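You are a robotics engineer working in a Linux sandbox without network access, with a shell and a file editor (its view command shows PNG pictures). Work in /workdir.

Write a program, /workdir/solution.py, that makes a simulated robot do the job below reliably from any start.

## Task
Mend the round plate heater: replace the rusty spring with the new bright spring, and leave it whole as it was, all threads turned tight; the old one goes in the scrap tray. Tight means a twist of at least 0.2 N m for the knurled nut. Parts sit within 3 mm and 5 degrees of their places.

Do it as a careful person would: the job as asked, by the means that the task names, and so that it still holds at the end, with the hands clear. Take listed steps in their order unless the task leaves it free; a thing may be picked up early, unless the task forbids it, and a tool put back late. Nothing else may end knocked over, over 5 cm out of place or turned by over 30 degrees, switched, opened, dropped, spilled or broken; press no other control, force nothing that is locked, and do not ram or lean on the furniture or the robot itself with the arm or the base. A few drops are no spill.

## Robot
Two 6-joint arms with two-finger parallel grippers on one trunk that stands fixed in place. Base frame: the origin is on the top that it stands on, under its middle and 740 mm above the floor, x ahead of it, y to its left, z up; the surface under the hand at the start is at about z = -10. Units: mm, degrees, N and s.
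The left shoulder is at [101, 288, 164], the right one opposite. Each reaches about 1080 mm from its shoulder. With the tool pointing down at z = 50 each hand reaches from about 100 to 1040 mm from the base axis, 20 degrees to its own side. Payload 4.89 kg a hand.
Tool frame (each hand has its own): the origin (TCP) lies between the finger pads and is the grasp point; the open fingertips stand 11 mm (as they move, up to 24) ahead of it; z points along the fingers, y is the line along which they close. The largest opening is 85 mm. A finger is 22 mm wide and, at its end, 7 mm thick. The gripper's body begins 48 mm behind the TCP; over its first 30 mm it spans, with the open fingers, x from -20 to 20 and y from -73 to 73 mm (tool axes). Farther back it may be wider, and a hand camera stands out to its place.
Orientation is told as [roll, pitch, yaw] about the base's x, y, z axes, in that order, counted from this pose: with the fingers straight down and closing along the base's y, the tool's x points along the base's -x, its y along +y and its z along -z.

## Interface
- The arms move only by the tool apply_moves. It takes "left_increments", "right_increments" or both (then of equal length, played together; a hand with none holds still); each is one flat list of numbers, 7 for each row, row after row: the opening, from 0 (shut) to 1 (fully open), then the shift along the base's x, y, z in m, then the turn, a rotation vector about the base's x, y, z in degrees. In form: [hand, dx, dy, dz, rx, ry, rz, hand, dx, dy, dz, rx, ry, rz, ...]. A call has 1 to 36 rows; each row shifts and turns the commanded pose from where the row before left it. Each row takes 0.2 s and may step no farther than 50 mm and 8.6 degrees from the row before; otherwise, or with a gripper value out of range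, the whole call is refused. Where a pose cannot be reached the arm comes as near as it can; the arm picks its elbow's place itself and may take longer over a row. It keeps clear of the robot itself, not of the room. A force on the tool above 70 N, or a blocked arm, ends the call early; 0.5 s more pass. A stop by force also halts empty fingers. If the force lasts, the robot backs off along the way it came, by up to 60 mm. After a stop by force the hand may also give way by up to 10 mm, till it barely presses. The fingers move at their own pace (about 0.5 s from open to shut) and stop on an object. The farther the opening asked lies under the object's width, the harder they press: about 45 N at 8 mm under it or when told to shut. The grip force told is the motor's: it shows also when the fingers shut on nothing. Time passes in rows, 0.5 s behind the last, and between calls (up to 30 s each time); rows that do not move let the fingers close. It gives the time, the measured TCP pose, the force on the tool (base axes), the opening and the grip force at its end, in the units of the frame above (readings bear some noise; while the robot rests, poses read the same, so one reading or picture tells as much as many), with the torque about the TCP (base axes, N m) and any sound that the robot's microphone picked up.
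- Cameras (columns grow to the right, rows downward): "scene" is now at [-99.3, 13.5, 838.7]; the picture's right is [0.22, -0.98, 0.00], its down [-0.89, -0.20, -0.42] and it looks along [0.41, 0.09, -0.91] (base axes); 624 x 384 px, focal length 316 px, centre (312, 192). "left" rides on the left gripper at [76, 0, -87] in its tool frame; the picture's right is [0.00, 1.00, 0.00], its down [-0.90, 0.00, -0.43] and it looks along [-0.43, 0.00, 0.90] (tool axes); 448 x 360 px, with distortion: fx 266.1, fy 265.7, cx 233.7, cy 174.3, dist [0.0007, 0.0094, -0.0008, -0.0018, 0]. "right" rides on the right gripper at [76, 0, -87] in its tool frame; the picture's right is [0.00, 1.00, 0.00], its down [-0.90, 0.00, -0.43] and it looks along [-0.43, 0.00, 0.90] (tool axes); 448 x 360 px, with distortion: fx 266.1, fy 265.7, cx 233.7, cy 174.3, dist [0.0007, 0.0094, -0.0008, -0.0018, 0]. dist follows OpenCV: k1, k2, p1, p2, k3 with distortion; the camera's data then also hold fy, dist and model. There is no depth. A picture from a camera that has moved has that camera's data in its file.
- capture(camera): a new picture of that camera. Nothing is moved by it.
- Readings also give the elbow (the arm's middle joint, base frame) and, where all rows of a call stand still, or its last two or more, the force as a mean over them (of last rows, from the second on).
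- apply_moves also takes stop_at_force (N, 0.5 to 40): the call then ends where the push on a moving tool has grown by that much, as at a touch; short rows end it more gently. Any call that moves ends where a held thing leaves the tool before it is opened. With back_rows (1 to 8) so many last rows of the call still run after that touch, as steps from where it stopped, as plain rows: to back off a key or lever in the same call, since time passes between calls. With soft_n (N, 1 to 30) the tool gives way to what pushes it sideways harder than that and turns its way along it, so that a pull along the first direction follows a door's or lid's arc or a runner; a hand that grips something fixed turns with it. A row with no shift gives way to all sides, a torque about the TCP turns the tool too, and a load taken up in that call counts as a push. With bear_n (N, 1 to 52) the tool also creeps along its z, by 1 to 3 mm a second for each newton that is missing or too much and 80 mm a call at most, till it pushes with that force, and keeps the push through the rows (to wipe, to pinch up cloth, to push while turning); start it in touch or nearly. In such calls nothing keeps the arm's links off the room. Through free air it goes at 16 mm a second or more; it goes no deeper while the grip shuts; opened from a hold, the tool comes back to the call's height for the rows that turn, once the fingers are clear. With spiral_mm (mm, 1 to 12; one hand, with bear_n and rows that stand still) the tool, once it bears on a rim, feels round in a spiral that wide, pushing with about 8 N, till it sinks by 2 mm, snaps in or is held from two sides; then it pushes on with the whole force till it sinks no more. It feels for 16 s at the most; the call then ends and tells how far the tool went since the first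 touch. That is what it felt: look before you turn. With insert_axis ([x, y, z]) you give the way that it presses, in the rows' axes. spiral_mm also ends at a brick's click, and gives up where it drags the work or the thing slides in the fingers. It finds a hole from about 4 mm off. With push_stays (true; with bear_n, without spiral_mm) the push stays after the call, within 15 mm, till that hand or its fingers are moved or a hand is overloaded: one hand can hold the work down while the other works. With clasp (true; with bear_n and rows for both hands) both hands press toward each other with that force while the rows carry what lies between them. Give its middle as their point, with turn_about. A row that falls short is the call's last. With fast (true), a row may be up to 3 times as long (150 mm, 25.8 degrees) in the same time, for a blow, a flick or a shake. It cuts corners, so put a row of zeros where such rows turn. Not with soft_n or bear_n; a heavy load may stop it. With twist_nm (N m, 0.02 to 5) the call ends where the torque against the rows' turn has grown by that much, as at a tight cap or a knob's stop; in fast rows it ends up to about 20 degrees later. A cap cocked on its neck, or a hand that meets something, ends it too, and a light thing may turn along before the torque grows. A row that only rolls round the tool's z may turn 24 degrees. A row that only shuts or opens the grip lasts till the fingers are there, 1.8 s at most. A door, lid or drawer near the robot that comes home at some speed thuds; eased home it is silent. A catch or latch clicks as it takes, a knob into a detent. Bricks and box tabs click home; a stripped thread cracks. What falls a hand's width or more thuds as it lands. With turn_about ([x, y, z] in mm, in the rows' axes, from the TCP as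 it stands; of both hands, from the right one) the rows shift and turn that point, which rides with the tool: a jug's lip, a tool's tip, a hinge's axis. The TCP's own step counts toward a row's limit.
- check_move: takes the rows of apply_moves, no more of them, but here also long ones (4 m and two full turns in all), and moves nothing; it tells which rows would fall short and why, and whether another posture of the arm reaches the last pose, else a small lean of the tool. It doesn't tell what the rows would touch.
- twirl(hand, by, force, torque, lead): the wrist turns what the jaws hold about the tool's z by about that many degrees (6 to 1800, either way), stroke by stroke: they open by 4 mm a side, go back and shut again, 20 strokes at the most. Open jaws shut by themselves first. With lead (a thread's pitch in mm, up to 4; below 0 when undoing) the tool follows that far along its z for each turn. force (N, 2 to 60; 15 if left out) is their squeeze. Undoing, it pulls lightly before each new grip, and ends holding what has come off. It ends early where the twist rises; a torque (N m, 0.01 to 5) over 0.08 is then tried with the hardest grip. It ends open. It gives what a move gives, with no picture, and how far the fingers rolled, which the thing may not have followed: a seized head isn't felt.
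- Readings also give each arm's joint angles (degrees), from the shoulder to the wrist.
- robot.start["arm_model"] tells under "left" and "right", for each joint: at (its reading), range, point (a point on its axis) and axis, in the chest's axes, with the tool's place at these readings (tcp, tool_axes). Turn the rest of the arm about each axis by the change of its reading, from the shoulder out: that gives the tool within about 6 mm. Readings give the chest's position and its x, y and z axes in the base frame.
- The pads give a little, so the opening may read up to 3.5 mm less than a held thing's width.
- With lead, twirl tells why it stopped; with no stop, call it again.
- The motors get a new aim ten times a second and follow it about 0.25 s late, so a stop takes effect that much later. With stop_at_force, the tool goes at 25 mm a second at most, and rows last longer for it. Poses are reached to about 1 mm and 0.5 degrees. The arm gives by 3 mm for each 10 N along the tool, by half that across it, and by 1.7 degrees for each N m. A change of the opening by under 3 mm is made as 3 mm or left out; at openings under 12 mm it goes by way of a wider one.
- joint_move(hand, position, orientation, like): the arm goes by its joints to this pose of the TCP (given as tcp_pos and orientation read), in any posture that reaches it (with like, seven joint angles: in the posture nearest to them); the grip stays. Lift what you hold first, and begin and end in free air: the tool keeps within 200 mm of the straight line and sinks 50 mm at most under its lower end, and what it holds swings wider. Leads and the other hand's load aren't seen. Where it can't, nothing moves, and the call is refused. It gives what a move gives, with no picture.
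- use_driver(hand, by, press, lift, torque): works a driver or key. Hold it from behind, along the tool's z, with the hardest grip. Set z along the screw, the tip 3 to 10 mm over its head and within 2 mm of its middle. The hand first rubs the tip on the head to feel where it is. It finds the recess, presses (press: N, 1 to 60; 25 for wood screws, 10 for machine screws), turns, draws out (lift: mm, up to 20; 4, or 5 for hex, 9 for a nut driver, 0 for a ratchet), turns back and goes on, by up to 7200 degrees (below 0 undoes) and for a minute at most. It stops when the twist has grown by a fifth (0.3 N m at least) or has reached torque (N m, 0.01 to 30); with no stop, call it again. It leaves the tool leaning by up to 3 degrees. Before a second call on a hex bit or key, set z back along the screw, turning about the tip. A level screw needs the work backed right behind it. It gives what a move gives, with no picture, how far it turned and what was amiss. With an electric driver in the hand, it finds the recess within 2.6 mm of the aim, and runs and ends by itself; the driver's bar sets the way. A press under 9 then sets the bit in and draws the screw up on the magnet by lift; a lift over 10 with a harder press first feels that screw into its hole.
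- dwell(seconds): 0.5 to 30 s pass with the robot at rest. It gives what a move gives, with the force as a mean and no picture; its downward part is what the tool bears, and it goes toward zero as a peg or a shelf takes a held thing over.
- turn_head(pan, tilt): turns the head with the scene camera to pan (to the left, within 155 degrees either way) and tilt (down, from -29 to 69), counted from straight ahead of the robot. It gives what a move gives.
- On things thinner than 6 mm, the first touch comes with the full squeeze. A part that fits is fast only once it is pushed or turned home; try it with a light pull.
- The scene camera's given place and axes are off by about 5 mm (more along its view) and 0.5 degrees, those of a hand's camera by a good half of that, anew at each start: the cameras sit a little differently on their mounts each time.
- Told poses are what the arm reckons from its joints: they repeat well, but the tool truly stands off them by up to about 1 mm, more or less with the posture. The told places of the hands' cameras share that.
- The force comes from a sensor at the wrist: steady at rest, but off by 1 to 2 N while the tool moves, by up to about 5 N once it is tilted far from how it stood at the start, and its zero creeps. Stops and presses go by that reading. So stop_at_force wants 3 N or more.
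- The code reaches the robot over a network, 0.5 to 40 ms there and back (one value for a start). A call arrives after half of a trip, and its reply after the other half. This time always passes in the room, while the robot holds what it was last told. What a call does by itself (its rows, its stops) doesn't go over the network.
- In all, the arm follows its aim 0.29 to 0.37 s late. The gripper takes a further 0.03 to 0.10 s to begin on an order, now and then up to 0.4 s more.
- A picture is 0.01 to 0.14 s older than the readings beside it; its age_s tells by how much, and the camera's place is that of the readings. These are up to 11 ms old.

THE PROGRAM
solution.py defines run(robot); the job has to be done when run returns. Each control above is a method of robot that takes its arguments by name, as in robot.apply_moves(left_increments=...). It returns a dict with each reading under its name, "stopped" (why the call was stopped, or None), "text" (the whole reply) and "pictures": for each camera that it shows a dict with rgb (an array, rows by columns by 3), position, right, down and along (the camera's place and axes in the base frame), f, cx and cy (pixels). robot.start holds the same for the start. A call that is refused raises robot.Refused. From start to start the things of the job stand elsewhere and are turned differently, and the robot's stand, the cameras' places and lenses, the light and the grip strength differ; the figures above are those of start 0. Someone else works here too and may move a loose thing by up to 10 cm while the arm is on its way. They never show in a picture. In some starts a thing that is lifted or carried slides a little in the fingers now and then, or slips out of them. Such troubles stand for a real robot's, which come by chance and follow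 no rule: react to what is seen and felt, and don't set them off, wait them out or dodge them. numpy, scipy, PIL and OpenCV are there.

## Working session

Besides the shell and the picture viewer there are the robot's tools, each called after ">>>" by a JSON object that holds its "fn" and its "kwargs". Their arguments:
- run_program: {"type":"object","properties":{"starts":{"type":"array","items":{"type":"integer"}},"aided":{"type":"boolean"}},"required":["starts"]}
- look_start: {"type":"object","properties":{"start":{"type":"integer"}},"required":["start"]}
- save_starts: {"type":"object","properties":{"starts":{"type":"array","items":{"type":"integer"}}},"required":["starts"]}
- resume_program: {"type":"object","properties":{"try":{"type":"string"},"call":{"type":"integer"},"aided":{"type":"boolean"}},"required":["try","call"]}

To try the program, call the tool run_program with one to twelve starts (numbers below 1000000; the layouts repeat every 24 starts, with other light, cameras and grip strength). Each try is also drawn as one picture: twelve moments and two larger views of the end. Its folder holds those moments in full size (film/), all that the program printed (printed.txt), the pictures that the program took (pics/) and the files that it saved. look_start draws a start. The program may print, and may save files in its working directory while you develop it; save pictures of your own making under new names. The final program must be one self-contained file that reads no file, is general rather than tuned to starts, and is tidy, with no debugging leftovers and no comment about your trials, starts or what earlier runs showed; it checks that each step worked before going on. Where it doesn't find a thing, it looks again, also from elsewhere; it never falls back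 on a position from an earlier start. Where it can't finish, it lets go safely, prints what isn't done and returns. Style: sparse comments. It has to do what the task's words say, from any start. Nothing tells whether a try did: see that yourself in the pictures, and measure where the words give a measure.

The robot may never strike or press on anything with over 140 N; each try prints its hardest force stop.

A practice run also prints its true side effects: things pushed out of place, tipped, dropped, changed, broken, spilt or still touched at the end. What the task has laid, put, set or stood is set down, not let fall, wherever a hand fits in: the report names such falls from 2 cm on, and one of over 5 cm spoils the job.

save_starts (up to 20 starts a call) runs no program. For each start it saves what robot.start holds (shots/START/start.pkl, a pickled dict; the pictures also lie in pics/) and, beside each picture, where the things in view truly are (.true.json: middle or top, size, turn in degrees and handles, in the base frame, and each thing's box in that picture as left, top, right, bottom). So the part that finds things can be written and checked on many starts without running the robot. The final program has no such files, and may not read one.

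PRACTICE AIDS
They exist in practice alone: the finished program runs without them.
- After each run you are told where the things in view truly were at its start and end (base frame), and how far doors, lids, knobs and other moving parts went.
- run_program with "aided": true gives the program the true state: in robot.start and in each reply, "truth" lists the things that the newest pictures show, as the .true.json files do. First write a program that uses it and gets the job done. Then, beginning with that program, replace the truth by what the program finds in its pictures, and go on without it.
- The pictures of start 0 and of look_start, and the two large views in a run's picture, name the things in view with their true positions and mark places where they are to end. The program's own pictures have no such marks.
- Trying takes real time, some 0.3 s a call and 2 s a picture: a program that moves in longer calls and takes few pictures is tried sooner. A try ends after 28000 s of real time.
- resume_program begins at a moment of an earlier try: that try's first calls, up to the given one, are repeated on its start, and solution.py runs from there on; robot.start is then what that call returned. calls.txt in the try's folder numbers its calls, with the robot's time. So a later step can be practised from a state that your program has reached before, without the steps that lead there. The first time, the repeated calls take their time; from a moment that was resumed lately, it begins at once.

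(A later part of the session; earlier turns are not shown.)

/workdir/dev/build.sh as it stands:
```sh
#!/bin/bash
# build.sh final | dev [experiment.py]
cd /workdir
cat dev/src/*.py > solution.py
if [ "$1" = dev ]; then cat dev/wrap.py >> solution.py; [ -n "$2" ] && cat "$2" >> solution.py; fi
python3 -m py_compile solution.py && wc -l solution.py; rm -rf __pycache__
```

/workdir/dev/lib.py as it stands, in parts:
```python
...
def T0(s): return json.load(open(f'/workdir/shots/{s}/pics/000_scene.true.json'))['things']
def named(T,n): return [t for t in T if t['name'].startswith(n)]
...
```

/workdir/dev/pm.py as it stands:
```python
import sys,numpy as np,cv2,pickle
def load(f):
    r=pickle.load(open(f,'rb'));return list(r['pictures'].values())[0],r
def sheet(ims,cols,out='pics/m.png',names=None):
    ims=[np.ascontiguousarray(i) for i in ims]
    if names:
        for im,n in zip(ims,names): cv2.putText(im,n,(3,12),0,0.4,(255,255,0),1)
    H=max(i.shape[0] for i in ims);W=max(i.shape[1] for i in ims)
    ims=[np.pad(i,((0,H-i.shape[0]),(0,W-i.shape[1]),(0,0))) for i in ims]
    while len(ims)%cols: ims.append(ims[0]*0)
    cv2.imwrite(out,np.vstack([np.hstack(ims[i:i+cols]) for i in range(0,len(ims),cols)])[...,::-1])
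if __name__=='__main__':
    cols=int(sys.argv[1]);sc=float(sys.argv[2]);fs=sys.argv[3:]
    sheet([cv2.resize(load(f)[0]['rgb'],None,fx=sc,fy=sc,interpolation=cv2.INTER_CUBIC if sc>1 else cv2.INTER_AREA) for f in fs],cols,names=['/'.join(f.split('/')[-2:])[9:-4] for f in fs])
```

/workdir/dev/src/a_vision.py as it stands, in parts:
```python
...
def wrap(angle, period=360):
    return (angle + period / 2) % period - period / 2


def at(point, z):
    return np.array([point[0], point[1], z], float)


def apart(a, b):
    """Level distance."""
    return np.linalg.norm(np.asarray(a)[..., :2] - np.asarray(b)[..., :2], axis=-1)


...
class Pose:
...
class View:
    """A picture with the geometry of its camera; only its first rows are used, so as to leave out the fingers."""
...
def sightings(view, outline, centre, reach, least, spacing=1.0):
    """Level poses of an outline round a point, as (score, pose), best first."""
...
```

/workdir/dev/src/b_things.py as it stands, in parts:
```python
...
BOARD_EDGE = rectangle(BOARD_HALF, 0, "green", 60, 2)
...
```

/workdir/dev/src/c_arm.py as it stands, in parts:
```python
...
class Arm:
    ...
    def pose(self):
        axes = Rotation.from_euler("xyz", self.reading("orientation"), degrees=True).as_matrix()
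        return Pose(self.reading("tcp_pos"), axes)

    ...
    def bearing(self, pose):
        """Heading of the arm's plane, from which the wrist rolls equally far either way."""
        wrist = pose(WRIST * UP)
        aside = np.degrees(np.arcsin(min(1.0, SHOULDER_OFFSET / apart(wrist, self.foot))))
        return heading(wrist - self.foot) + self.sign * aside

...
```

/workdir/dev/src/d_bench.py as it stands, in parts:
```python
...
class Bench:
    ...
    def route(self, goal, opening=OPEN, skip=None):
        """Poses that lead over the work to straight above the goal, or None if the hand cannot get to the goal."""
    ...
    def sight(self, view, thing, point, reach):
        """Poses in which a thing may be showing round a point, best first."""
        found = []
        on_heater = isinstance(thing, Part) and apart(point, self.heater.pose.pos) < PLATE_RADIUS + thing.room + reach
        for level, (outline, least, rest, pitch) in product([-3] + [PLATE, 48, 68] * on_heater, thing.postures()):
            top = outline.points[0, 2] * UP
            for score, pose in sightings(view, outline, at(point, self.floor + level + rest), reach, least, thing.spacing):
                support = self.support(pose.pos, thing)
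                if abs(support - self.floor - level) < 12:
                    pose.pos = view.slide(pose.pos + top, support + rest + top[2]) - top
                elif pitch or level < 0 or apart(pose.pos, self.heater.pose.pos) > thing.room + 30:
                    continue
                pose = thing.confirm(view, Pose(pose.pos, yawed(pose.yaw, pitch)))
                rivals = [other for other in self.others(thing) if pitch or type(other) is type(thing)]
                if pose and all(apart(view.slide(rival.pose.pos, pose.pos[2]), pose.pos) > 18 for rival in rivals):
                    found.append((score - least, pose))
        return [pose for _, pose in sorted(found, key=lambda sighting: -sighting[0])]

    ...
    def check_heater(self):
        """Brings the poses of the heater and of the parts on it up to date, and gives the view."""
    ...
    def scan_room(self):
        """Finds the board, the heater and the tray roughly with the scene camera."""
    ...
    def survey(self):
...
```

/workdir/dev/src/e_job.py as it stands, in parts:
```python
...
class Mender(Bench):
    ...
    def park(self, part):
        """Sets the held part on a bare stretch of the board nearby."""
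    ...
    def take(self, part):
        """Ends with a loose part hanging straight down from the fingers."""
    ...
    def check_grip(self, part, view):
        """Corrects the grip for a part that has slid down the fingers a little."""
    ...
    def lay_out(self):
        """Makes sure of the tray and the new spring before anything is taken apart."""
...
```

```bash
cd /workdir && wc -l dev/src/*.py && cat > dev/t7.py <<'E'
from lib import *
class R:
    class Refused(Exception): pass
    def __init__(s,d): s.start=d;s.n=0
    def capture(s,camera): return s.start
    def turn_head(s,**k): s.n+=1
    def check_move(s,**k): return {'text':''}
for s in [0,1,4,7,9,12,17,18,19,22,2036,480014]:
    d=pickle.load(open(f'shots/{s}/start.pkl','rb'));T=T0(s)
    r=R(d);m=Mender(r);t=time.time();m.scan_room()
    c=np.mean([t['centre'] for t in named(T,'knur')],axis=0);b=named(T,'green')
    print(s,r.n,m.board.pos,round(m.board.yaw,1),b and (b[0]['centre'],b[0]['yaw']+90),apart(m.heater.pose.pos,c).round(),m.tray.pose and m.tray.pose.pos,round(time.time()-t,1), round(sightings(View(d['pictures']['scene']), BOARD_EDGE, np.zeros(3), 600, 0.25, 8)[0][0],2))
    print('   ',m.arm.bearing(m.arm.pose),d['left_joint angles'][0],m.idle.bearing(m.idle.pose),d['right_joint angles'][0])
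t=time.time();print(m.route(Pose(at(m.heater.pose.pos,150))),time.time()-t)
E
python3 dev/t7.py
```

```text
  256 dev/src/a_vision.py
  101 dev/src/b_things.py
  100 dev/src/c_arm.py
  246 dev/src/d_bench.py
  257 dev/src/e_job.py
  960 total
0 0 [334.77  25.8    0.  ] -2.3 ([325.0, 13.0, 2.0], -2.0) 10.0 [178.77 -19.2    0.  ] 1.1 0.78
    16.959045366932216 -17.2 18.112426617019622 18.0
1 0 [372.57  68.59   0.  ] -0.9 [] 6.0 [ 264.57 -117.41    0.  ] 1.1 0.74
    11.081845397957224 -11.2 13.60904341083848 13.5
4 0 [276.77 -40.38   0.  ] 9.2 ([280.0, -35.0, 3.0], 10.0) 8.0 [ 114.77 -109.38    0.  ] 1.1 0.75
    -16.820134618850496 16.7 -8.125583698423121 -8.2
7 0 [373.81  55.51   0.  ] -3.3 ([360.0, 57.0, 11.0], -3.0) 16.0 [ 256.81 -127.49    0.  ] 1.1 0.87
    -6.330847019730818 6.2 9.048481102951799 9.0
9 0 [346.48  58.67   0.  ] -14.3 ([333.0, 53.0, 8.0], -14.0) 11.0 [199.48 -97.33   0.  ] 1.1 0.78
    -6.137668184708657 6.0 9.02043410128406 8.9
12 0 [348.97  -6.68   0.  ] -8.1 ([345.0, -12.0, 6.0], -8.0) 4.0 [ 219.97 -183.68    0.  ] 1.1 0.8
    -11.180489567281503 11.1 -0.9562039531467992 -1.1
17 0 [270.23 -70.59   0.  ] 9.1 [] 5.0 [ 129.23 -178.59    0.  ] 1.1 0.61
    -10.444233714430098 10.3 3.084361488772247 3.0
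18 0 [320.51   4.3    0.  ] -13.9 ([307.0, 11.0, 11.0], -13.0) 9.0 [128.51 -34.7    0.  ] 1.1 0.79
    -11.818765602449103 11.7 4.50429096960308 4.4
19 5 [-235.55 -306.02    0.  ] -177.6 [] 13.0 None 6.4 0.49
    -36.28653718097444 36.1 -44.725235213370716 -44.8
22 0 [289.3   19.05   0.  ] -11.6 ([281.0, 16.0, 10.0], -11.0) 7.0 [151.3  160.05   0.  ] 1.1 0.72
    17.43666664773034 -17.5 20.643772387471415 20.5
2036 0 [282.47  66.63   0.  ] -6.7 ([278.0, 72.0, 4.0], -6.0) 3.0 [ 156.47 -107.37    0.  ] 1.1 0.77
    5.4649272566876785 -5.6 16.636857360509747 16.5
480014 0 [260.77   5.54   0.  ] -9.1 ([260.0, 12.0, 11.0], -9.0) 5.0 [ 128.77 -162.46    0.  ] 1.1 0.79
    -11.497543654568732 11.3 8.189081178078732 8.1
[<lib.Pose object at 0x7f9078ad5f70>, <lib.Pose object at 0x7f905e55d790>] 0.004603385925292969
```

>>> {"fn": "run_program", "kwargs": {"starts": [11,12,20,2036,9,6,480014,1,22,18], "aided": true}}

```text
start 11: the program ran to its end; ended at 53 s after 48 calls; force stops 0; side effects: none; picture: runs/012_start11/film.png
truly, at the start (base frame, mm): round plate heater middle [348.0, 88.0, 40.0], turned -128.0 degrees; bright spring middle [143.0, 177.0, 0.0], turned -104.0 degrees; spring bracket middle [333.0, 99.0, 79.0], turned -128.0 degrees; knurled nut middle [303.0, 123.0, 74.0], turned -128.0 degrees; knurled nut middle [337.0, 39.0, 74.0], turned -128.0 degrees; knurled nut middle [392.0, 111.0, 74.0], turned -128.0 degrees; scrap tray top [111.0, 95.0, 0.0], turned -106.0 degrees; leaflet middle [602.0, 26.0, 123.0], turned -102.0 degrees; green project board middle [318.0, 70.0, 2.0], turned -103.0 degrees
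truly, at the end (base frame, mm): round plate heater middle [348.0, 88.0, 40.0], turned -128.0 degrees; bright spring middle [143.0, 177.0, 0.0], turned -104.0 degrees; bright spring middle [337.0, 39.0, 44.0], turned -128.0 degrees; bright spring middle [392.0, 111.0, 44.0], turned -128.0 degrees; spring bracket middle [333.0, 99.0, 79.0], turned -128.0 degrees; knurled nut middle [303.0, 123.0, 74.0], turned -128.0 degrees; knurled nut middle [337.0, 39.0, 74.0], turned -128.0 degrees; knurled nut middle [392.0, 111.0, 74.0], turned -128.0 degrees; rusty spring middle [303.0, 123.0, 44.0], turned -128.0 degrees; scrap tray top [111.0, 95.0, 0.0], turned -106.0 degrees; scrap tray middle [110.0, 95.0, 8.0], turned -106.0 degrees; green project board middle [318.0, 70.0, 2.0], turned -103.0 degrees; leaflet middle [602.0, 26.0, 123.0], turned -102.0 degrees
~~~~~~~~~^^^^^^^^^^
  File "solution.py", line 983, in new
    try: r = old(self, *a, **k)
             ~~~^^^^^^^^^^^^^^^
  File "solution.py", line 598, in find
    for guess in self.sight(wide, thing, point, 180)[:3] if wide else []:
                 ~~~~~~~~~~^^^^^^^^^^^^^^^^^^^^^^^^^
  File "solution.py", line 578, in sight
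    for level, (outline, least, rest, pitch) in product([-3] + [PLATE, 48, 68] * on_heater, thing.postures()):
                                                               ~~~~~~~~~~~~~~~~^~~~~~~~~~~
TypeError: can't multiply sequence by non-int of type 'numpy.bool'

real 78 s, 47 calls, 13 pictures, 0 refusals

start 12: the program ran to its end; ended at 56 s after 55 calls; force stops 0; side effects: none; picture: runs/012_start12/film.png
truly, at the start (base frame, mm): round plate heater middle [395.0, 5.0, 43.0], turned -45.0 degrees; bright spring middle [152.0, -22.0, 4.0], turned 80.0 degrees; bright spring middle [442.0, -12.0, 48.0], turned -45.0 degrees; spring bracket middle [382.0, -8.0, 83.0], turned -45.0 degrees; knurled nut middle [355.0, -36.0, 78.0], turned -45.0 degrees; knurled nut middle [442.0, -12.0, 78.0], turned -45.0 degrees; knurled nut middle [378.0, 51.0, 78.0], turned -45.0 degrees; scrap tray top [220.0, -186.0, 8.0], turned -98.0 degrees; leaflet middle [636.0, -43.0, 127.0], turned -97.0 degrees; green project board middle [345.0, -12.0, 6.0], turned -98.0 degrees
truly, at the end (base frame, mm): round plate heater middle [395.0, 5.0, 43.0], turned -45.0 degrees; bright spring middle [152.0, -22.0, 4.0], turned 80.0 degrees; bright spring middle [378.0, 51.0, 48.0], turned -45.0 degrees; spring bracket middle [382.0, -8.0, 83.0], turned -45.0 degrees; knurled nut middle [355.0, -36.0, 78.0], turned -45.0 degrees; knurled nut middle [378.0, 51.0, 78.0], turned -45.0 degrees; rusty spring middle [355.0, -36.0, 48.0], turned -45.0 degrees; scrap tray top [220.0, -186.0, 8.0], turned -98.0 degrees; green project board middle [345.0, -12.0, 6.0], turned -98.0 degrees; scrap tray middle [220.0, -186.0, 16.0], turned -98.0 degrees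; leaflet middle [636.0, -43.0, 127.0], turned -97.0 degrees
~~~~~~~~~^^^^^^^^^^
  File "solution.py", line 983, in new
    try: r = old(self, *a, **k)
             ~~~^^^^^^^^^^^^^^^
  File "solution.py", line 598, in find
    for guess in self.sight(wide, thing, point, 180)[:3] if wide else []:
                 ~~~~~~~~~~^^^^^^^^^^^^^^^^^^^^^^^^^
  File "solution.py", line 578, in sight
    for level, (outline, least, rest, pitch) in product([-3] + [PLATE, 48, 68] * on_heater, thing.postures()):
                                                               ~~~~~~~~~~~~~~~~^~~~~~~~~~~
TypeError: can't multiply sequence by non-int of type 'numpy.bool'

real 85 s, 54 calls, 13 pictures, 7 refusals

start 20: the program ran to its end; ended at 51 s after 48 calls; force stops 0; side effects: none; picture: runs/012_start20/film.png
truly, at the start (base frame, mm): round plate heater middle [380.0, 77.0, 40.0], turned -114.0 degrees; bright spring middle [181.0, 27.0, 0.0], turned 85.0 degrees; bright spring middle [418.0, 109.0, 44.0], turned -114.0 degrees; spring bracket middle [364.0, 84.0, 79.0], turned -114.0 degrees; knurled nut middle [328.0, 100.0, 74.0], turned -114.0 degrees; knurled nut middle [381.0, 27.0, 74.0], turned -114.0 degrees; knurled nut middle [418.0, 109.0, 74.0], turned -114.0 degrees; scrap tray top [256.0, -117.0, 4.0], turned -96.0 degrees; leaflet middle [661.0, 22.0, 124.0], turned -97.0 degrees; green project board middle [377.0, 61.0, 3.0], turned -96.0 degrees; scrap tray middle [256.0, -117.0, 13.0], turned -96.0 degrees
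truly, at the end (base frame, mm): round plate heater middle [380.0, 77.0, 40.0], turned -114.0 degrees; bright spring middle [181.0, 27.0, 0.0], turned 85.0 degrees; bright spring middle [381.0, 27.0, 44.0], turned -114.0 degrees; spring bracket middle [364.0, 84.0, 79.0], turned -114.0 degrees; knurled nut middle [381.0, 27.0, 74.0], turned -114.0 degrees; scrap tray top [256.0, -117.0, 4.0], turned -96.0 degrees; scrap tray middle [256.0, -117.0, 13.0], turned -96.0 degrees; green project board middle [377.0, 61.0, 3.0], turned -96.0 degrees
~~~~~~~~~^^^^^^^^^^
  File "solution.py", line 983, in new
    try: r = old(self, *a, **k)
             ~~~^^^^^^^^^^^^^^^
  File "solution.py", line 598, in find
    for guess in self.sight(wide, thing, point, 180)[:3] if wide else []:
                 ~~~~~~~~~~^^^^^^^^^^^^^^^^^^^^^^^^^
  File "solution.py", line 578, in sight
    for level, (outline, least, rest, pitch) in product([-3] + [PLATE, 48, 68] * on_heater, thing.postures()):
                                                               ~~~~~~~~~~~~~~~~^~~~~~~~~~~
TypeError: can't multiply sequence by non-int of type 'numpy.bool'

real 75 s, 47 calls, 13 pictures, 0 refusals

start 2036: the program ran to its end; ended at 51 s after 48 calls; force stops 0; side effects: none; picture: runs/012_start2036/film.png
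truly, at the start (base frame, mm): round plate heater middle [281.0, 88.0, 41.0], turned -114.0 degrees; bright spring middle [81.0, 38.0, 1.0], turned 85.0 degrees; spring bracket middle [264.0, 96.0, 80.0], turned -114.0 degrees; knurled nut middle [229.0, 112.0, 75.0], turned -114.0 degrees; knurled nut middle [282.0, 38.0, 75.0], turned -114.0 degrees; knurled nut middle [318.0, 121.0, 75.0], turned -114.0 degrees; scrap tray top [157.0, -105.0, 5.0], turned -96.0 degrees; leaflet middle [561.0, 33.0, 125.0], turned -97.0 degrees; green project board middle [278.0, 72.0, 4.0], turned -96.0 degrees
truly, at the end (base frame, mm): round plate heater middle [281.0, 88.0, 41.0], turned -114.0 degrees; bright spring middle [81.0, 38.0, 1.0], turned 85.0 degrees; bright spring middle [282.0, 38.0, 45.0], turned -114.0 degrees; spring bracket middle [264.0, 96.0, 80.0], turned -114.0 degrees; knurled nut middle [229.0, 112.0, 75.0], turned -114.0 degrees; knurled nut middle [282.0, 38.0, 75.0], turned -114.0 degrees; rusty spring middle [229.0, 112.0, 45.0], turned -114.0 degrees; scrap tray top [157.0, -105.0, 5.0], turned -96.0 degrees; scrap tray middle [157.0, -105.0, 14.0], turned -96.0 degrees; green project board middle [278.0, 72.0, 4.0], turned -96.0 degrees; leaflet middle [561.0, 33.0, 125.0], turned -97.0 degrees
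~~~~~~~~~^^^^^^^^^^
  File "solution.py", line 983, in new
    try: r = old(self, *a, **k)
             ~~~^^^^^^^^^^^^^^^
  File "solution.py", line 598, in find
    for guess in self.sight(wide, thing, point, 180)[:3] if wide else []:
                 ~~~~~~~~~~^^^^^^^^^^^^^^^^^^^^^^^^^
  File "solution.py", line 578, in sight
    for level, (outline, least, rest, pitch) in product([-3] + [PLATE, 48, 68] * on_heater, thing.postures()):
                                                               ~~~~~~~~~~~~~~~~^~~~~~~~~~~
TypeError: can't multiply sequence by non-int of type 'numpy.bool'

real 76 s, 47 calls, 13 pictures, 0 refusals

start 9: the program ran to its end; ended at 49 s after 48 calls; force stops 0; side effects: none; picture: runs/012_start9/film.png
truly, at the start (base frame, mm): round plate heater middle [319.0, 58.0, 45.0], turned -139.0 degrees; bright spring middle [81.0, 222.0, 13.0], turned -4.0 degrees; bright spring middle [367.0, 72.0, 49.0], turned -139.0 degrees; spring bracket middle [307.0, 72.0, 84.0], turned -139.0 degrees; knurled nut middle [282.0, 101.0, 79.0], turned -139.0 degrees; knurled nut middle [299.0, 12.0, 79.0], turned -139.0 degrees; knurled nut middle [367.0, 72.0, 79.0], turned -139.0 degrees; scrap tray top [189.0, -107.0, 10.0], turned -104.0 degrees; leaflet middle [604.0, -16.0, 129.0], turned -104.0 degrees; green project board middle [333.0, 53.0, 8.0], turned -104.0 degrees
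truly, at the end (base frame, mm): round plate heater middle [319.0, 58.0, 45.0], turned -139.0 degrees; bright spring middle [81.0, 222.0, 13.0], turned -4.0 degrees; bright spring middle [299.0, 12.0, 49.0], turned -139.0 degrees; spring bracket middle [307.0, 72.0, 84.0], turned -139.0 degrees; knurled nut middle [282.0, 101.0, 79.0], turned -139.0 degrees; knurled nut middle [299.0, 12.0, 79.0], turned -139.0 degrees; knurled nut middle [367.0, 72.0, 79.0], turned -139.0 degrees; rusty spring middle [282.0, 101.0, 49.0], turned -139.0 degrees; scrap tray top [189.0, -107.0, 10.0], turned -104.0 degrees; scrap tray middle [189.0, -107.0, 18.0], turned -104.0 degrees; green project board middle [333.0, 53.0, 8.0], turned -104.0 degrees; leaflet middle [604.0, -16.0, 129.0], turned -104.0 degrees
~~~~~~~~~^^^^^^^^^^
  File "solution.py", line 983, in new
    try: r = old(self, *a, **k)
             ~~~^^^^^^^^^^^^^^^
  File "solution.py", line 598, in find
    for guess in self.sight(wide, thing, point, 180)[:3] if wide else []:
                 ~~~~~~~~~~^^^^^^^^^^^^^^^^^^^^^^^^^
  File "solution.py", line 578, in sight
    for level, (outline, least, rest, pitch) in product([-3] + [PLATE, 48, 68] * on_heater, thing.postures()):
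                                                               ~~~~~~~~~~~~~~~~^~~~~~~~~~~
TypeError: can't multiply sequence by non-int of type 'numpy.bool'

real 72 s, 47 calls, 13 pictures, 0 refusals

start 6: the program ran to its end; ended at 56 s after 63 calls; force stops 0; side effects: none; picture: runs/012_start6/film.png
truly, at the start (base frame, mm): round plate heater middle [257.0, 46.0, 48.0], turned -113.0 degrees; bright spring middle [98.0, -14.0, 24.0], turned -32.0 degrees; spring bracket middle [240.0, 53.0, 87.0], turned -113.0 degrees; knurled nut middle [204.0, 68.0, 82.0], turned -113.0 degrees; knurled nut middle [258.0, -4.0, 82.0], turned -113.0 degrees; knurled nut middle [294.0, 79.0, 82.0], turned -113.0 degrees; scrap tray top [138.0, -157.0, 12.0], turned -98.0 degrees; leaflet middle [560.0, -3.0, 132.0], turned -100.0 degrees; green project board middle [264.0, 17.0, 11.0], turned -98.0 degrees
truly, at the end (base frame, mm): round plate heater middle [257.0, 46.0, 48.0], turned -113.0 degrees; bright spring middle [98.0, -14.0, 24.0], turned -32.0 degrees; bright spring middle [258.0, -4.0, 52.0], turned -113.0 degrees; spring bracket middle [240.0, 53.0, 87.0], turned -113.0 degrees; knurled nut middle [204.0, 68.0, 82.0], turned -113.0 degrees; knurled nut middle [258.0, -4.0, 82.0], turned -113.0 degrees; knurled nut middle [294.0, 79.0, 82.0], turned -113.0 degrees; rusty spring middle [204.0, 68.0, 52.0], turned -113.0 degrees; scrap tray top [138.0, -157.0, 12.0], turned -98.0 degrees; green project board middle [264.0, 17.0, 11.0], turned -98.0 degrees; scrap tray middle [138.0, -157.0, 21.0], turned -98.0 degrees; leaflet middle [560.0, -3.0, 132.0], turned -100.0 degrees
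~~~~~~~~~^^^^^^^^^^
  File "solution.py", line 983, in new
    try: r = old(self, *a, **k)
             ~~~^^^^^^^^^^^^^^^
  File "solution.py", line 598, in find
    for guess in self.sight(wide, thing, point, 180)[:3] if wide else []:
                 ~~~~~~~~~~^^^^^^^^^^^^^^^^^^^^^^^^^
  File "solution.py", line 578, in sight
    for level, (outline, least, rest, pitch) in product([-3] + [PLATE, 48, 68] * on_heater, thing.postures()):
                                                               ~~~~~~~~~~~~~~~~^~~~~~~~~~~
TypeError: can't multiply sequence by non-int of type 'numpy.bool'

real 86 s, 62 calls, 13 pictures, 15 refusals

start 480014: the program ran to its end; ended at 57 s after 63 calls; force stops 0; side effects: none; picture: runs/012_start480014/film.png
truly, at the start (base frame, mm): round plate heater middle [306.0, 48.0, 49.0], turned -65.0 degrees; bright spring middle [71.0, 91.0, 16.0], turned -76.0 degrees; spring bracket middle [289.0, 41.0, 88.0], turned -65.0 degrees; knurled nut middle [254.0, 24.0, 83.0], turned -65.0 degrees; knurled nut middle [344.0, 16.0, 83.0], turned -65.0 degrees; knurled nut middle [306.0, 98.0, 83.0], turned -65.0 degrees; scrap tray top [133.0, -160.0, 13.0], turned -99.0 degrees; leaflet middle [546.0, -3.0, 133.0], turned -99.0 degrees; green project board middle [260.0, 12.0, 11.0], turned -99.0 degrees
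truly, at the end (base frame, mm): round plate heater middle [306.0, 48.0, 49.0], turned -65.0 degrees; bright spring middle [71.0, 91.0, 16.0], turned -76.0 degrees; bright spring middle [344.0, 16.0, 53.0], turned -65.0 degrees; bright spring middle [306.0, 98.0, 53.0], turned -65.0 degrees; spring bracket middle [289.0, 41.0, 88.0], turned -65.0 degrees; knurled nut middle [254.0, 24.0, 83.0], turned -65.0 degrees; knurled nut middle [344.0, 16.0, 83.0], turned -65.0 degrees; knurled nut middle [306.0, 98.0, 83.0], turned -65.0 degrees; rusty spring middle [254.0, 24.0, 53.0], turned -65.0 degrees; scrap tray top [133.0, -160.0, 13.0], turned -99.0 degrees; green project board middle [260.0, 12.0, 11.0], turned -99.0 degrees; scrap tray middle [133.0, -160.0, 21.0], turned -99.0 degrees; leaflet middle [546.0, -3.0, 133.0], turned -99.0 degrees
~~~~~~~~~^^^^^^^^^^
  File "solution.py", line 983, in new
    try: r = old(self, *a, **k)
             ~~~^^^^^^^^^^^^^^^
  File "solution.py", line 598, in find
    for guess in self.sight(wide, thing, point, 180)[:3] if wide else []:
                 ~~~~~~~~~~^^^^^^^^^^^^^^^^^^^^^^^^^
  File "solution.py", line 578, in sight
    for level, (outline, least, rest, pitch) in product([-3] + [PLATE, 48, 68] * on_heater, thing.postures()):
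                                                               ~~~~~~~~~~~~~~~~^~~~~~~~~~~
TypeError: can't multiply sequence by non-int of type 'numpy.bool'

real 82 s, 62 calls, 13 pictures, 15 refusals

start 1: the program ran to its end; ended at 51 s after 48 calls; force stops 0; side effects: none; picture: runs/012_start1/film.png
truly, at the start (base frame, mm): round plate heater middle [332.0, 71.0, 42.0], turned -117.0 degrees; bright spring middle [117.0, 67.0, 10.0], turned 18.0 degrees; spring bracket middle [316.0, 80.0, 81.0], turned -117.0 degrees; knurled nut middle [281.0, 98.0, 76.0], turned -117.0 degrees; knurled nut middle [330.0, 22.0, 76.0], turned -117.0 degrees; knurled nut middle [371.0, 102.0, 76.0], turned -117.0 degrees; scrap tray top [270.0, -117.0, 7.0], turned -90.0 degrees; leaflet middle [652.0, 15.0, 126.0], turned -90.0 degrees; scrap tray middle [270.0, -117.0, 15.0], turned -90.0 degrees
truly, at the end (base frame, mm): round plate heater middle [332.0, 71.0, 42.0], turned -117.0 degrees; bright spring middle [117.0, 67.0, 10.0], turned 18.0 degrees; bright spring middle [330.0, 22.0, 46.0], turned -117.0 degrees; spring bracket middle [316.0, 80.0, 81.0], turned -117.0 degrees; knurled nut middle [330.0, 22.0, 76.0], turned -117.0 degrees; rusty spring middle [281.0, 97.0, 46.0], turned -117.0 degrees; scrap tray top [270.0, -117.0, 7.0], turned -90.0 degrees; scrap tray middle [270.0, -117.0, 15.0], turned -90.0 degrees; green project board middle [370.0, 73.0, 5.0], turned -90.0 degrees
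~~~~~~~~~^^^^^^^^^^
  File "solution.py", line 983, in new
    try: r = old(self, *a, **k)
             ~~~^^^^^^^^^^^^^^^
  File "solution.py", line 598, in find
    for guess in self.sight(wide, thing, point, 180)[:3] if wide else []:
                 ~~~~~~~~~~^^^^^^^^^^^^^^^^^^^^^^^^^
  File "solution.py", line 578, in sight
    for level, (outline, least, rest, pitch) in product([-3] + [PLATE, 48, 68] * on_heater, thing.postures()):
                                                               ~~~~~~~~~~~~~~~~^~~~~~~~~~~
TypeError: can't multiply sequence by non-int of type 'numpy.bool'

real 76 s, 47 calls, 13 pictures, 0 refusals

start 22: the program ran to its end; ended at 51 s after 48 calls; force stops 0; side effects: none; picture: runs/012_start22/film.png
truly, at the start (base frame, mm): round plate heater middle [345.0, 60.0, 48.0], turned -80.0 degrees; bright spring middle [123.0, -15.0, 24.0], turned 113.0 degrees; spring bracket middle [327.0, 56.0, 87.0], turned -80.0 degrees; knurled nut middle [289.0, 50.0, 82.0], turned -80.0 degrees; knurled nut middle [373.0, 19.0, 82.0], turned -80.0 degrees; knurled nut middle [358.0, 108.0, 82.0], turned -80.0 degrees; scrap tray top [144.0, 157.0, 12.0], turned -118.0 degrees; leaflet middle [560.0, -57.0, 132.0], turned -100.0 degrees; green project board middle [281.0, 16.0, 10.0], turned -101.0 degrees
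truly, at the end (base frame, mm): round plate heater middle [345.0, 60.0, 48.0], turned -80.0 degrees; bright spring middle [123.0, -15.0, 24.0], turned 113.0 degrees; bright spring middle [373.0, 19.0, 52.0], turned -80.0 degrees; bright spring middle [358.0, 108.0, 52.0], turned -80.0 degrees; spring bracket middle [327.0, 56.0, 87.0], turned -80.0 degrees; knurled nut middle [289.0, 50.0, 82.0], turned -80.0 degrees; knurled nut middle [373.0, 19.0, 82.0], turned -80.0 degrees; knurled nut middle [358.0, 108.0, 82.0], turned -80.0 degrees; rusty spring middle [289.0, 50.0, 52.0], turned -80.0 degrees; scrap tray top [144.0, 157.0, 12.0], turned -118.0 degrees; green project board middle [281.0, 16.0, 10.0], turned -101.0 degrees; scrap tray middle [144.0, 157.0, 20.0], turned -118.0 degrees; leaflet middle [560.0, -57.0, 132.0], turned -100.0 degrees
~~~~~~~~~^^^^^^^^^^
  File "solution.py", line 983, in new
    try: r = old(self, *a, **k)
             ~~~^^^^^^^^^^^^^^^
  File "solution.py", line 598, in find
    for guess in self.sight(wide, thing, point, 180)[:3] if wide else []:
                 ~~~~~~~~~~^^^^^^^^^^^^^^^^^^^^^^^^^
  File "solution.py", line 578, in sight
    for level, (outline, least, rest, pitch) in product([-3] + [PLATE, 48, 68] * on_heater, thing.postures()):
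                                                               ~~~~~~~~~~~~~~~~^~~~~~~~~~~
TypeError: can't multiply sequence by non-int of type 'numpy.bool'

real 79 s, 47 calls, 13 pictures, 0 refusals

start 18: the program ran to its end; ended at 51 s after 48 calls; force stops 0; side effects: none; picture: runs/012_start18/film.png
truly, at the start (base frame, mm): round plate heater middle [352.0, 2.0, 48.0], turned -80.0 degrees; bright spring middle [234.0, 56.0, 24.0], turned -1.0 degrees; bright spring middle [380.0, -39.0, 52.0], turned -80.0 degrees; bright spring middle [364.0, 50.0, 52.0], turned -80.0 degrees; spring bracket middle [334.0, -2.0, 87.0], turned -80.0 degrees; knurled nut middle [295.0, -9.0, 82.0], turned -80.0 degrees; knurled nut middle [380.0, -39.0, 82.0], turned -80.0 degrees; knurled nut middle [364.0, 50.0, 82.0], turned -80.0 degrees; scrap tray top [112.0, -25.0, 11.0], turned 67.0 degrees; leaflet middle [583.0, -63.0, 132.0], turned -103.0 degrees; green project board middle [307.0, 11.0, 11.0], turned -103.0 degrees
truly, at the end (base frame, mm): round plate heater middle [352.0, 2.0, 48.0], turned -80.0 degrees; bright spring middle [234.0, 56.0, 24.0], turned -1.0 degrees; bright spring middle [380.0, -39.0, 52.0], turned -80.0 degrees; bright spring middle [364.0, 50.0, 52.0], turned -80.0 degrees; spring bracket middle [334.0, -2.0, 87.0], turned -80.0 degrees; knurled nut middle [295.0, -9.0, 82.0], turned -80.0 degrees; knurled nut middle [380.0, -39.0, 82.0], turned -80.0 degrees; knurled nut middle [364.0, 50.0, 82.0], turned -80.0 degrees; rusty spring middle [295.0, -9.0, 52.0], turned -80.0 degrees; scrap tray top [112.0, -25.0, 11.0], turned 67.0 degrees; scrap tray middle [111.0, -25.0, 19.0], turned 67.0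 degrees; green project board middle [307.0, 11.0, 11.0], turned -103.0 degrees; leaflet middle [583.0, -63.0, 132.0], turned -103.0 degrees
~~~~~~~~~^^^^^^^^^^
  File "solution.py", line 983, in new
    try: r = old(self, *a, **k)
             ~~~^^^^^^^^^^^^^^^
  File "solution.py", line 598, in find
    for guess in self.sight(wide, thing, point, 180)[:3] if wide else []:
                 ~~~~~~~~~~^^^^^^^^^^^^^^^^^^^^^^^^^
  File "solution.py", line 578, in sight
    for level, (outline, least, rest, pitch) in product([-3] + [PLATE, 48, 68] * on_heater, thing.postures()):
                                                               ~~~~~~~~~~~~~~~~^~~~~~~~~~~
TypeError: can't multiply sequence by non-int of type 'numpy.bool'

real 79 s, 47 calls, 13 pictures, 0 refusals
```

```bash
cd /workdir && sed -i 's/product(\[-3\] + \[PLATE, 48, 68\] \* on_heater, thing.postures())/product(levels, thing.postures())/; s/^        on_heater = isinstance(thing, Part) and apart(point, self.heater.pose.pos) < PLATE_RADIUS + thing.room + reach/        near = isinstance(thing, Part) and apart(point, self.heater.pose.pos) < thing.room + 30 + reach\n        levels = (-3, PLATE, 48, 68) if near else (-3,)/' dev/src/d_bench.py && cut -c1-190 runs/012_start11/log.txt | head -62; grep -h "< survey\|< find scrap" runs/012_*/log.txt
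```

```text
> survey
 m#1 t1 85 (555.6 -78.3 390.0|0.0) -> (555.7 -78.0 390.4|0.0) F [0.4 0.8 0.1] T0.01 w85.1 
 m#2 t4 (400.1 -480.0 390.0|0.0) -> (399.7 -479.7 390.0|0.0) F [0.6 0.9 0.4] T-0.02 w85.1 
 m#3 t5 85 (632.5 485.2 390.0|0.0) -> (632.4 485.2 390.2|0.0) F [-0.3 0.0 -0.3] T-0.02 w85.1 
 m#4 t7 (400.1 480.0 390.0|0.0) -> (399.7 480.2 389.9|-0.0) F [0.9 -0.2 -0.3] T-0.01 w85.1 
 > scan_room
  . sightings v1  [[0.69,(328.0 72.0 0.0|168.0)]]
  . fit [v1]  [(323.7 71.5 0.0|167.7),0.80]
  . sightings v1  [[0.69,(341.7 92.5 0.0|0.0)]]
  . sightings v1  [[0.98,(110.7 95.5 0.0|75.0)]]
 < scan_room  
 > find heater
  m#7 t12 (341.7 92.5 150.0|-12.3) 85 -> (341.3 92.0 150.3|-12.1) F [0.3 0.0 0.4] T0.00 w85.1 
  . sightings v2  [[0.63,(343.7 94.5 -3.0|0.0)]]
  m#10 t13 (362.2 90.4 150.0|-12.3) 85 -> (362.3 90.7 149.4|-12.1) F [-0.5 0.0 0.1] T-0.01 w85.1 
  . sightings v3  [[0.66,(344.7 94.7 -3.0|0.0)]]
  . fit [v2,v3]  [(345.2 94.6 0.0|144.3),0.48]
 < find  (345.2 94.6 0.0|144.3) true [348.0, 88.0, 40.0] -128.0/0
 > feel_height
  m#13 t16 (345.2 94.6 150.0|-35.7) 0 -> (345.1 95.2 149.6|-35.8) F [0.1 -0.3 0.0] T0.00 w0.0 
  > lower (345.2 94.6 132.0|-35.7)
   m#14 t17 (345.2 94.6 140.0|-35.7) pace=5 stop=4 -> (345.4 94.9 140.3|-35.8) F [-0.5 0.0 0.9] T0.00 w0.0 
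   m#15 t20 (345.2 94.6 104.0|-35.7) pace=2 stop=4 -> (345.3 94.8 121.4|-35.8) F [0.4 -0.7 0.9] T0.01 w0.0 row 12 the force on the tool changed by as much as was asked; the comm
  < lower -10.60 
 < feel_height  
 > calibrate
  m#17 t23 (317.5 -32.4 219.4|-35.7) 85 -> (317.0 -32.3 219.5|-35.8) F [0.1 0.6 -0.1] T0.00 w85.1 
  m#20 t25 (372.9 221.6 219.4|-35.7) 85 -> (372.0 221.4 219.3|-35.8) F [-0.1 -0.8 0.1] T0.00 w85.1 
  m#23 t30 (339.1 118.9 149.4|104.1) 85 -> (339.1 118.8 149.7|104.3) F [-0.1 0.0 -0.1] T0.00 w85.1 
  m#26 t33 (369.4 100.7 149.4|14.1) 85 -> (368.8 100.9 149.7|14.4) F [-0.5 0.3 0.3] T-0.01 w85.1 
  m#29 t36 (351.3 70.4 149.4|-75.9) 85 -> (350.7 70.5 149.7|-75.7) F [-0.1 -0.1 0.3] T0.00 w85.1 
  m#32 t40 (320.9 88.5 149.4|-165.9) 85 -> (320.7 88.8 148.9|-165.9) F [-0.2 -0.4 0.1] T0.00 w85.1 
  . sightings v4  [[0.67,(345.2 94.6 -0.6|21.0)]]
  . fit [v4]  [(345.3 94.6 -2.2|142.3),0.82]
  . sightings v5  [[0.82,(346.7 96.1 -0.6|21.0)]]
  . fit [v5]  [(346.7 94.3 -3.6|142.3),0.98]
  . sightings v6  [[0.67,(340.7 88.6 -0.6|21.0)]]
  . fit [v6]  [(340.0 89.5 -3.2|142.3),1.00]
  . sightings v7  [[0.67,(342.2 94.6 -0.6|21.0)]]
  . fit [v7]  [(342.6 94.5 -2.9|142.4),0.99]
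  . sightings v8  [[0.68,(346.7 93.1 -0.6|21.0)]]
  . fit [v8]  [(347.9 92.2 -2.9|142.3),0.99]
  . sightings v9  [[0.69,(345.2 87.1 -0.6|21.0)]]
  . fit [v9]  [(345.4 86.8 -3.0|142.3),1.00]
  . fit [v4,v5,v6,v7]  [(318.0 70.1 -0.6|-12.5),0.23]
 < calibrate  
 m#35 t45 (355.8 81.5 149.4|-37.9) 85 -> (355.5 81.6 149.5|-37.6) F [0.9 -0.3 -0.4] T-0.01 w85.1 
 . fit [v10]  [(344.7 90.8 -0.6|143.1),0.70]
< survey  mount [-3.4  0.8 -2. ] [-0.2 -0.2  0.2] heater (344.0 90.8 -0.6|142.1) board (318.0 70.1 -0.6|-12.5) bias (0.5 0.5 0.0|-1.0)
shift+roll refused
tilt+roll ok
smallshift ok
> lay_out
 > find scrap tray
  m#40 t49 (110.7 95.5 149.4|-37.9) 85 -> (110.4 95.7 149.1|-37.9) F [-0.2 -0.1 0.0] T-0.01 w85.1 
  . sightings v11  [[0.94,(108.7 95.5 -3.6|75.0)]]
  m#43 t51 (126.2 82.0 149.4|-37.9) 85 -> (126.2 82.7 149.1|-37.9) F [-0.7 0.2 0.0] T0.00 w85.1 
  . sightings v12  [[0.90,(110.4 96.3 -3.6|75.0)]]
  . fit [v11,v12]  [(109.5 95.8 -9.6|74.5),0.55]
 < find  (109.5 95.8 -9.6|74.5) true [110.0, 95.0, 8.0] -106.0/6
 > find new spring
  m#46 t53 (172.0 45.4 149.4|-37.9) 85 -> (171.6 45.7 149.2|-37.9) F [-0.5 0.2 -0.1] T0.00 w85.1 
< survey  mount [-0.9 -0.3 -1.5] [-0.4 -0.2 -0.3] heater (327.2 74.4 1.7|152.9) board (369.9 74.5 1.7|-0.1) bias (0.6 0.2 0.0|-0.8)
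< survey  mount [-3.4  0.8 -2. ] [-0.2 -0.2  0.2] heater (344.0 90.8 -0.6|142.1) board (318.0 70.1 -0.6|-12.5) bias (0.5 0.5 0.0|-1.0)
< survey  mount [0.2 2.9 0.9] [-0.   0.  -0.2] heater (392.0 1.3 2.9|-134.7) board (345.1 -12.9 2.9|-7.7) bias (0.4 0.3 0.0|-0.7)
< survey  mount [-1.5  3.1 -4.5] [0.1 0.1 0.2] heater (347.4 1.0 7.8|-169.7) board (308.0 11.3 7.8|-13.3) bias (0.4 0.4 0.0|-0.7)
< survey  mount [ 2.  -0.1  2. ] [-0.4 -0.1 -0.1] heater (375.6 79.1 -0.4|155.9) board (376.6 61.0 -0.4|-6.3) bias (0.8 0.4 0.0|-0.9)
< survey  mount [-1.2  0.6 -2.6] [0.  0.3 0.1] heater (276.3 89.9 1.1|155.8) board (277.3 71.7 1.1|-6.3) bias (0.6 0.4 0.0|-0.8)
< survey  mount [ 0.3  0.7 -1.1] [-0.3 -0.1 -0.1] heater (339.5 58.7 7.1|-170.2) board (280.0 15.3 7.1|-11.4) bias (0.4 0.2 0.0|-0.7)
< survey  mount [ 1.8 -1.6  1. ] [ 0.2  0.1 -0.1] heater (300.8 45.8 8.8|-155.3) board (258.8 10.3 8.8|-8.7) bias (0.2 0.1 0.0|-0.6)
< survey  mount [ 0.1  0.9 -2.5] [-0.1 -0.2 -0. ] heater (252.7 47.8 8.3|156.7) board (265.1 16.8 8.3|-8.2) bias (0.2 0.3 0.0|-0.7)
< survey  mount [ 0.5  2.2 -4.9] [ 0.  -0.1  0.1] heater (315.1 61.1 5.2|131.2) board (332.2 52.5 5.2|-14.4) bias (0.5 0.6 0.0|-0.9)
```

```bash
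cd /workdir && sed -i 's/only_rolls = .*/only_rolls = max(aim.lean, step.lean) < 0.3 and np.linalg.norm(way) < 1.5/' dev/src/c_arm.py && cat > dev/x1.py <<'E'
def _experiment(robot):
    m = Mender(robot)
    m.survey()
    m.lay_out()
    m.take(m.new)
    m.check_grip(m.new, m.check_heater())
    m.park(m.new)
E
dev/build.sh dev dev/x1.py
```

```text
1045 solution.py
```

>>> {"fn": "run_program", "kwargs": {"starts": [11,9], "aided": true}}

```text
start 11: the program ran to its end; ended at 73 s after 57 calls; force stops 0; side effects: heater spring0 is still touched; picture: runs/013_start11/film.png
truly, at the start (base frame, mm): round plate heater middle [348.0, 88.0, 40.0], turned -128.0 degrees; bright spring middle [143.0, 177.0, 0.0], turned -104.0 degrees; spring bracket middle [333.0, 99.0, 79.0], turned -128.0 degrees; knurled nut middle [303.0, 123.0, 74.0], turned -128.0 degrees; knurled nut middle [337.0, 39.0, 74.0], turned -128.0 degrees; knurled nut middle [392.0, 111.0, 74.0], turned -128.0 degrees; scrap tray top [111.0, 95.0, 0.0], turned -106.0 degrees; leaflet middle [602.0, 26.0, 123.0], turned -102.0 degrees; green project board middle [318.0, 70.0, 2.0], turned -103.0 degrees
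truly, at the end (base frame, mm): round plate heater middle [348.0, 88.0, 40.0], turned -128.0 degrees; bright spring middle [142.0, 177.0, 133.0], turned -108.0 degrees; bright spring middle [337.0, 39.0, 44.0], turned -128.0 degrees; bright spring middle [392.0, 111.0, 44.0], turned -128.0 degrees; spring bracket middle [333.0, 99.0, 79.0], turned -128.0 degrees; knurled nut middle [303.0, 123.0, 74.0], turned -128.0 degrees; knurled nut middle [337.0, 39.0, 74.0], turned -128.0 degrees; knurled nut middle [392.0, 111.0, 74.0], turned -128.0 degrees; rusty spring middle [303.0, 123.0, 44.0], turned -128.0 degrees; scrap tray top [111.0, 95.0, 0.0], turned -106.0 degrees; scrap tray middle [110.0, 95.0, 8.0], turned -106.0 degrees; green project board middle [318.0, 70.0, 2.0], turned -103.0 degrees
   ~~~~~~~~~^^^^^^^^^^
  File "solution.py", line 984, in new
    try: r = old(self, *a, **k)
             ~~~^^^^^^^^^^^^^^^
  File "solution.py", line 789, in park
    self.set_down(part, spots[costs.argsort()][:25])
    ~~~~~~~~~~~~~^^^^^^^^^^^^^^^^^^^^^^^^^^^^^^^^^^^
  File "solution.py", line 984, in new
    try: r = old(self, *a, **k)
             ~~~^^^^^^^^^^^^^^^
  File "solution.py", line 766, in set_down
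    ways = [(upright, part.half)] * (-30 < upright < 72)
           ~~~~~~~~~~~~~~~~~~~~~~~^~~~~~~~~~~~~~~~~~~~~~
TypeError: can't multiply sequence by non-int of type 'numpy.bool'

real 95 s, 57 calls, 14 pictures, 2 refusals

start 9: the program ran to its end; ended at 93 s after 157 calls; force stops 0; side effects: heater spring0 is still touched; picture: runs/013_start9/film.png
truly, at the start (base frame, mm): round plate heater middle [319.0, 58.0, 45.0], turned -139.0 degrees; bright spring middle [81.0, 222.0, 13.0], turned -4.0 degrees; bright spring middle [367.0, 72.0, 49.0], turned -139.0 degrees; spring bracket middle [307.0, 72.0, 84.0], turned -139.0 degrees; knurled nut middle [282.0, 101.0, 79.0], turned -139.0 degrees; knurled nut middle [299.0, 12.0, 79.0], turned -139.0 degrees; knurled nut middle [367.0, 72.0, 79.0], turned -139.0 degrees; scrap tray top [189.0, -107.0, 10.0], turned -104.0 degrees; leaflet middle [604.0, -16.0, 129.0], turned -104.0 degrees; green project board middle [333.0, 53.0, 8.0], turned -104.0 degrees
truly, at the end (base frame, mm): round plate heater middle [319.0, 58.0, 45.0], turned -139.0 degrees; bright spring middle [81.0, 223.0, 130.0], turned -4.0 degrees; bright spring middle [299.0, 12.0, 49.0], turned -139.0 degrees; bright spring middle [367.0, 72.0, 49.0], turned -139.0 degrees; spring bracket middle [307.0, 72.0, 84.0], turned -139.0 degrees; knurled nut middle [282.0, 101.0, 79.0], turned -139.0 degrees; knurled nut middle [299.0, 12.0, 79.0], turned -139.0 degrees; knurled nut middle [367.0, 72.0, 79.0], turned -139.0 degrees; rusty spring middle [282.0, 101.0, 49.0], turned -139.0 degrees; scrap tray top [189.0, -107.0, 10.0], turned -104.0 degrees; green project board middle [333.0, 53.0, 8.0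], turned -104.0 degrees; scrap tray middle [189.0, -107.0, 18.0], turned -104.0 degrees
t)
    ~~~~~~~~~^^^^^^
  File "solution.py", line 984, in new
    try: r = old(self, *a, **k)
             ~~~^^^^^^^^^^^^^^^
  File "solution.py", line 789, in park
    self.set_down(part, spots[costs.argsort()][:25])
    ~~~~~~~~~~~~~^^^^^^^^^^^^^^^^^^^^^^^^^^^^^^^^^^^
  File "solution.py", line 984, in new
    try: r = old(self, *a, **k)
             ~~~^^^^^^^^^^^^^^^
  File "solution.py", line 766, in set_down
    ways = [(upright, part.half)] * (-30 < upright < 72)
           ~~~~~~~~~~~~~~~~~~~~~~~^~~~~~~~~~~~~~~~~~~~~~
TypeError: can't multiply sequence by non-int of type 'numpy.bool'

real 130 s, 157 calls, 26 pictures, 66 refusals
```

```bash
cd /workdir && python3 - <<'E'
f='/workdir/dev/src/e_job.py';s=open(f).read()
s=s.replace('''        ways = [(upright, part.half)] * (-30 < upright < 72)
        ways += [(wrap(upright + 90, 180), part.radius)] * (part.grip.lean > 45)
''','''        ways = [(upright, part.half)] if -30 < upright < 72 else []
        if part.grip.lean > 20:
            ways.append((wrap(upright + 90, 180), part.radius))
''')
open(f,'w').write(s)
f='/workdir/dev/wrap.py';s=open(f).read()
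s=s.replace("[-600:]","[-150:]")
open(f,'w').write(s)
E
for s in 11 9; do sed -n '/> find new/,/Traceback/p' runs/013_start$s/log.txt | cut -c1-175; done; python3 dev/pm.py 4 1 runs/013_start11/v01[34].pkl runs/013_start9/v0{13,14,15,16,17,18,19,20,21,22,23,24,25,26}.pkl
```

```text
 > find new spring
  m#44 t51 (171.9 45.4 149.4|-38.0) 85 -> (172.1 45.3 149.5|-38.0) F [0.4 -0.3 0.0] T-0.01 w85.1 
  . sightings v13 coils [[0.40,(152.9 170.4 5.7|168.0)],[0.39,(134.9 149.4 5.7|78.0)],[0.36,(121.9 31.4 5.7|66.0)]]
  . sightings v13 coils [[0.40,(143.9 138.4 36.7|84.0)]]
  . sightings v13 coils [[0.38,(327.9 41.4 56.7|168.0)],[0.37,(139.9 131.4 56.7|78.0)]]
  . sightings v13  [[0.59,(310.9 44.4 83.4|0.0)]]
  . sightings v13 coils [[0.37,(135.9 128.4 76.7|78.0)],[0.35,(300.9 47.4 76.7|162.0)]]
  m#47 t54 (193.5 141.7 149.4|-38.0) 85 -> (193.0 141.5 149.7|-38.0) F [0.4 0.0 0.4] T-0.01 w85.1 
  . sightings v14 coils [[0.47,(145.0 176.5 5.7|162.0)]]
 < find  (145.4 176.2 -0.3|162.0 L90.0) true [143.0, 177.0, 0.0] -104.0/90
 > lift new spring
  m#52 t60 (145.4 176.2 149.4|162.0) 34.50 -> (145.6 176.6 148.9|162.1) F [-0.2 -1.0 -0.4] T0.01 w34.3 
  > lower (145.4 176.2 16.4|162.0)
   m#53 t66 (145.4 176.2 24.4|162.0) pace=5 stop=4 -> (145.4 176.1 24.6|162.1) F [0.3 0.2 0.3] T0.00 w34.3 
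   m#54 t68 (145.4 176.2 16.4|162.0) pace=2 stop=4 -> (145.8 175.8 16.8|162.1) F [-0.8 -0.2 1.1] T-0.01 w34.3 
  < lower 0.40 
  m#55 t69 0 -> (145.8 175.8 16.7|162.1) F [-1.6 0.0 3.9] T0.00 w18.8 
  m#56 t71 (145.4 176.2 53.4|162.0) pace=5 stop=10 -> (145.2 176.3 53.5|162.1) F [-0.1 -0.6 -0.5] T-0.01 w18.8 
  m#57 t73 (145.4 176.2 149.4|162.0) pace=25 -> (144.6 176.5 149.4|162.1) F [0.4 -0.2 -0.6] T-0.01 w18.8 
 < lift  (144.1 176.7 132.3|162.0 L90.0) grip (0.5 0.0 -17.1|-0.1 L90.0)
 > park new spring
  > set_down new spring [235.3 151.7 -0.6]
  ! set_down TypeError("can't multiply sequence by non-int of type 'numpy.bool'")
 ! park TypeError("can't multiply sequence by non-int of type 'numpy.bool'")
! lay_out TypeError("can't multiply sequence by non-int of type 'numpy.bool'")
Traceback (most recent call last):
< lay_out  
> take new spring
 > find new spring
  m#86 t71 (80.4 221.8 155.4|-48.7) 85 -> (80.7 221.9 155.1|-48.6) F [0.1 -0.4 0.1] T-0.01 w84.9 
  . sightings v23  [[0.60,(79.4 222.8 18.4|0.0)]]
  . sightings v23 coils [[0.42,(172.4 171.8 11.7|0.0)],[0.41,(164.4 142.8 11.7|162.0)],[0.37,(27.4 59.8 11.7|60.0)],[0.36,(144.4 62.8 11.7|168.0)]]
  m#89 t73 (209.0 131.5 155.4|-48.7) 85 -> (208.9 131.9 155.5|-48.6) F [-0.4 0.1 0.5] T0.00 w84.9 
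  m#92 t75 (200.8 101.7 155.4|-48.7) 85 -> (200.2 101.9 155.4|-48.6) F [-0.2 -0.1 0.0] T-0.01 w84.9 
  m#95 t76 (113.8 183.6 155.4|-48.7) 85 -> (113.8 184.1 155.0|-48.6) F [-0.3 -0.1 0.4] T0.00 w84.9 
  . sightings v26  [[0.76,(79.8 223.2 18.4|0.0)]]
  . fit [v23,v26]  [(80.3 222.2 13.7|0.0),0.69]
 < find  (80.3 222.2 13.7|0.0) true [81.0, 222.0, 13.0] -4.0/0
 > lift new spring
  m#152 t82 (78.2 219.6 155.4|51.3 L15.0) 34.50 -> (78.3 219.6 155.4|51.6 L15.1) F [0.1 -0.1 0.0] T0.01 w34.8 
  > lower (78.2 219.6 37.7|51.3 L15.0)
   m#153 t86 (78.2 219.6 45.7|51.3 L15.0) pace=5 stop=4 -> (78.0 220.1 45.6|51.6 L15.1) F [0.2 -0.3 0.5] T0.03 w34.8 
   m#154 t88 (78.2 219.6 37.7|51.3 L15.0) pace=2 stop=4 -> (78.2 220.0 37.5|51.6 L15.1) F [-0.2 -0.6 -0.4] T0.02 w34.8 
  < lower -0.25 
  m#155 t89 0 -> (78.2 220.0 37.5|51.6 L15.1) F [-0.3 -0.1 0.1] T0.01 w18.9 
  m#156 t91 (78.2 219.6 74.7|51.3 L15.0) pace=5 stop=10 -> (78.1 220.1 74.1|51.6 L15.1) F [-0.1 -0.7 -0.4] T0.01 w18.9 
  m#157 t92 (78.2 219.6 155.4|51.3 L15.0) pace=25 -> (78.2 219.8 155.5|51.6 L15.1) F [0.1 -0.2 -0.7] T0.01 w18.9 
 < lift  (80.1 222.2 131.7|0.0) grip (-3.3 0.0 -23.7|-50.6 L15.1)
 > park new spring
  > set_down new spring [235.5 166.5 5.4]
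  ! set_down TypeError("can't multiply sequence by non-int of type 'numpy.bool'")
 ! park TypeError("can't multiply sequence by non-int of type 'numpy.bool'")
! take TypeError("can't multiply sequence by non-int of type 'numpy.bool'")
Traceback (most recent call last):
```

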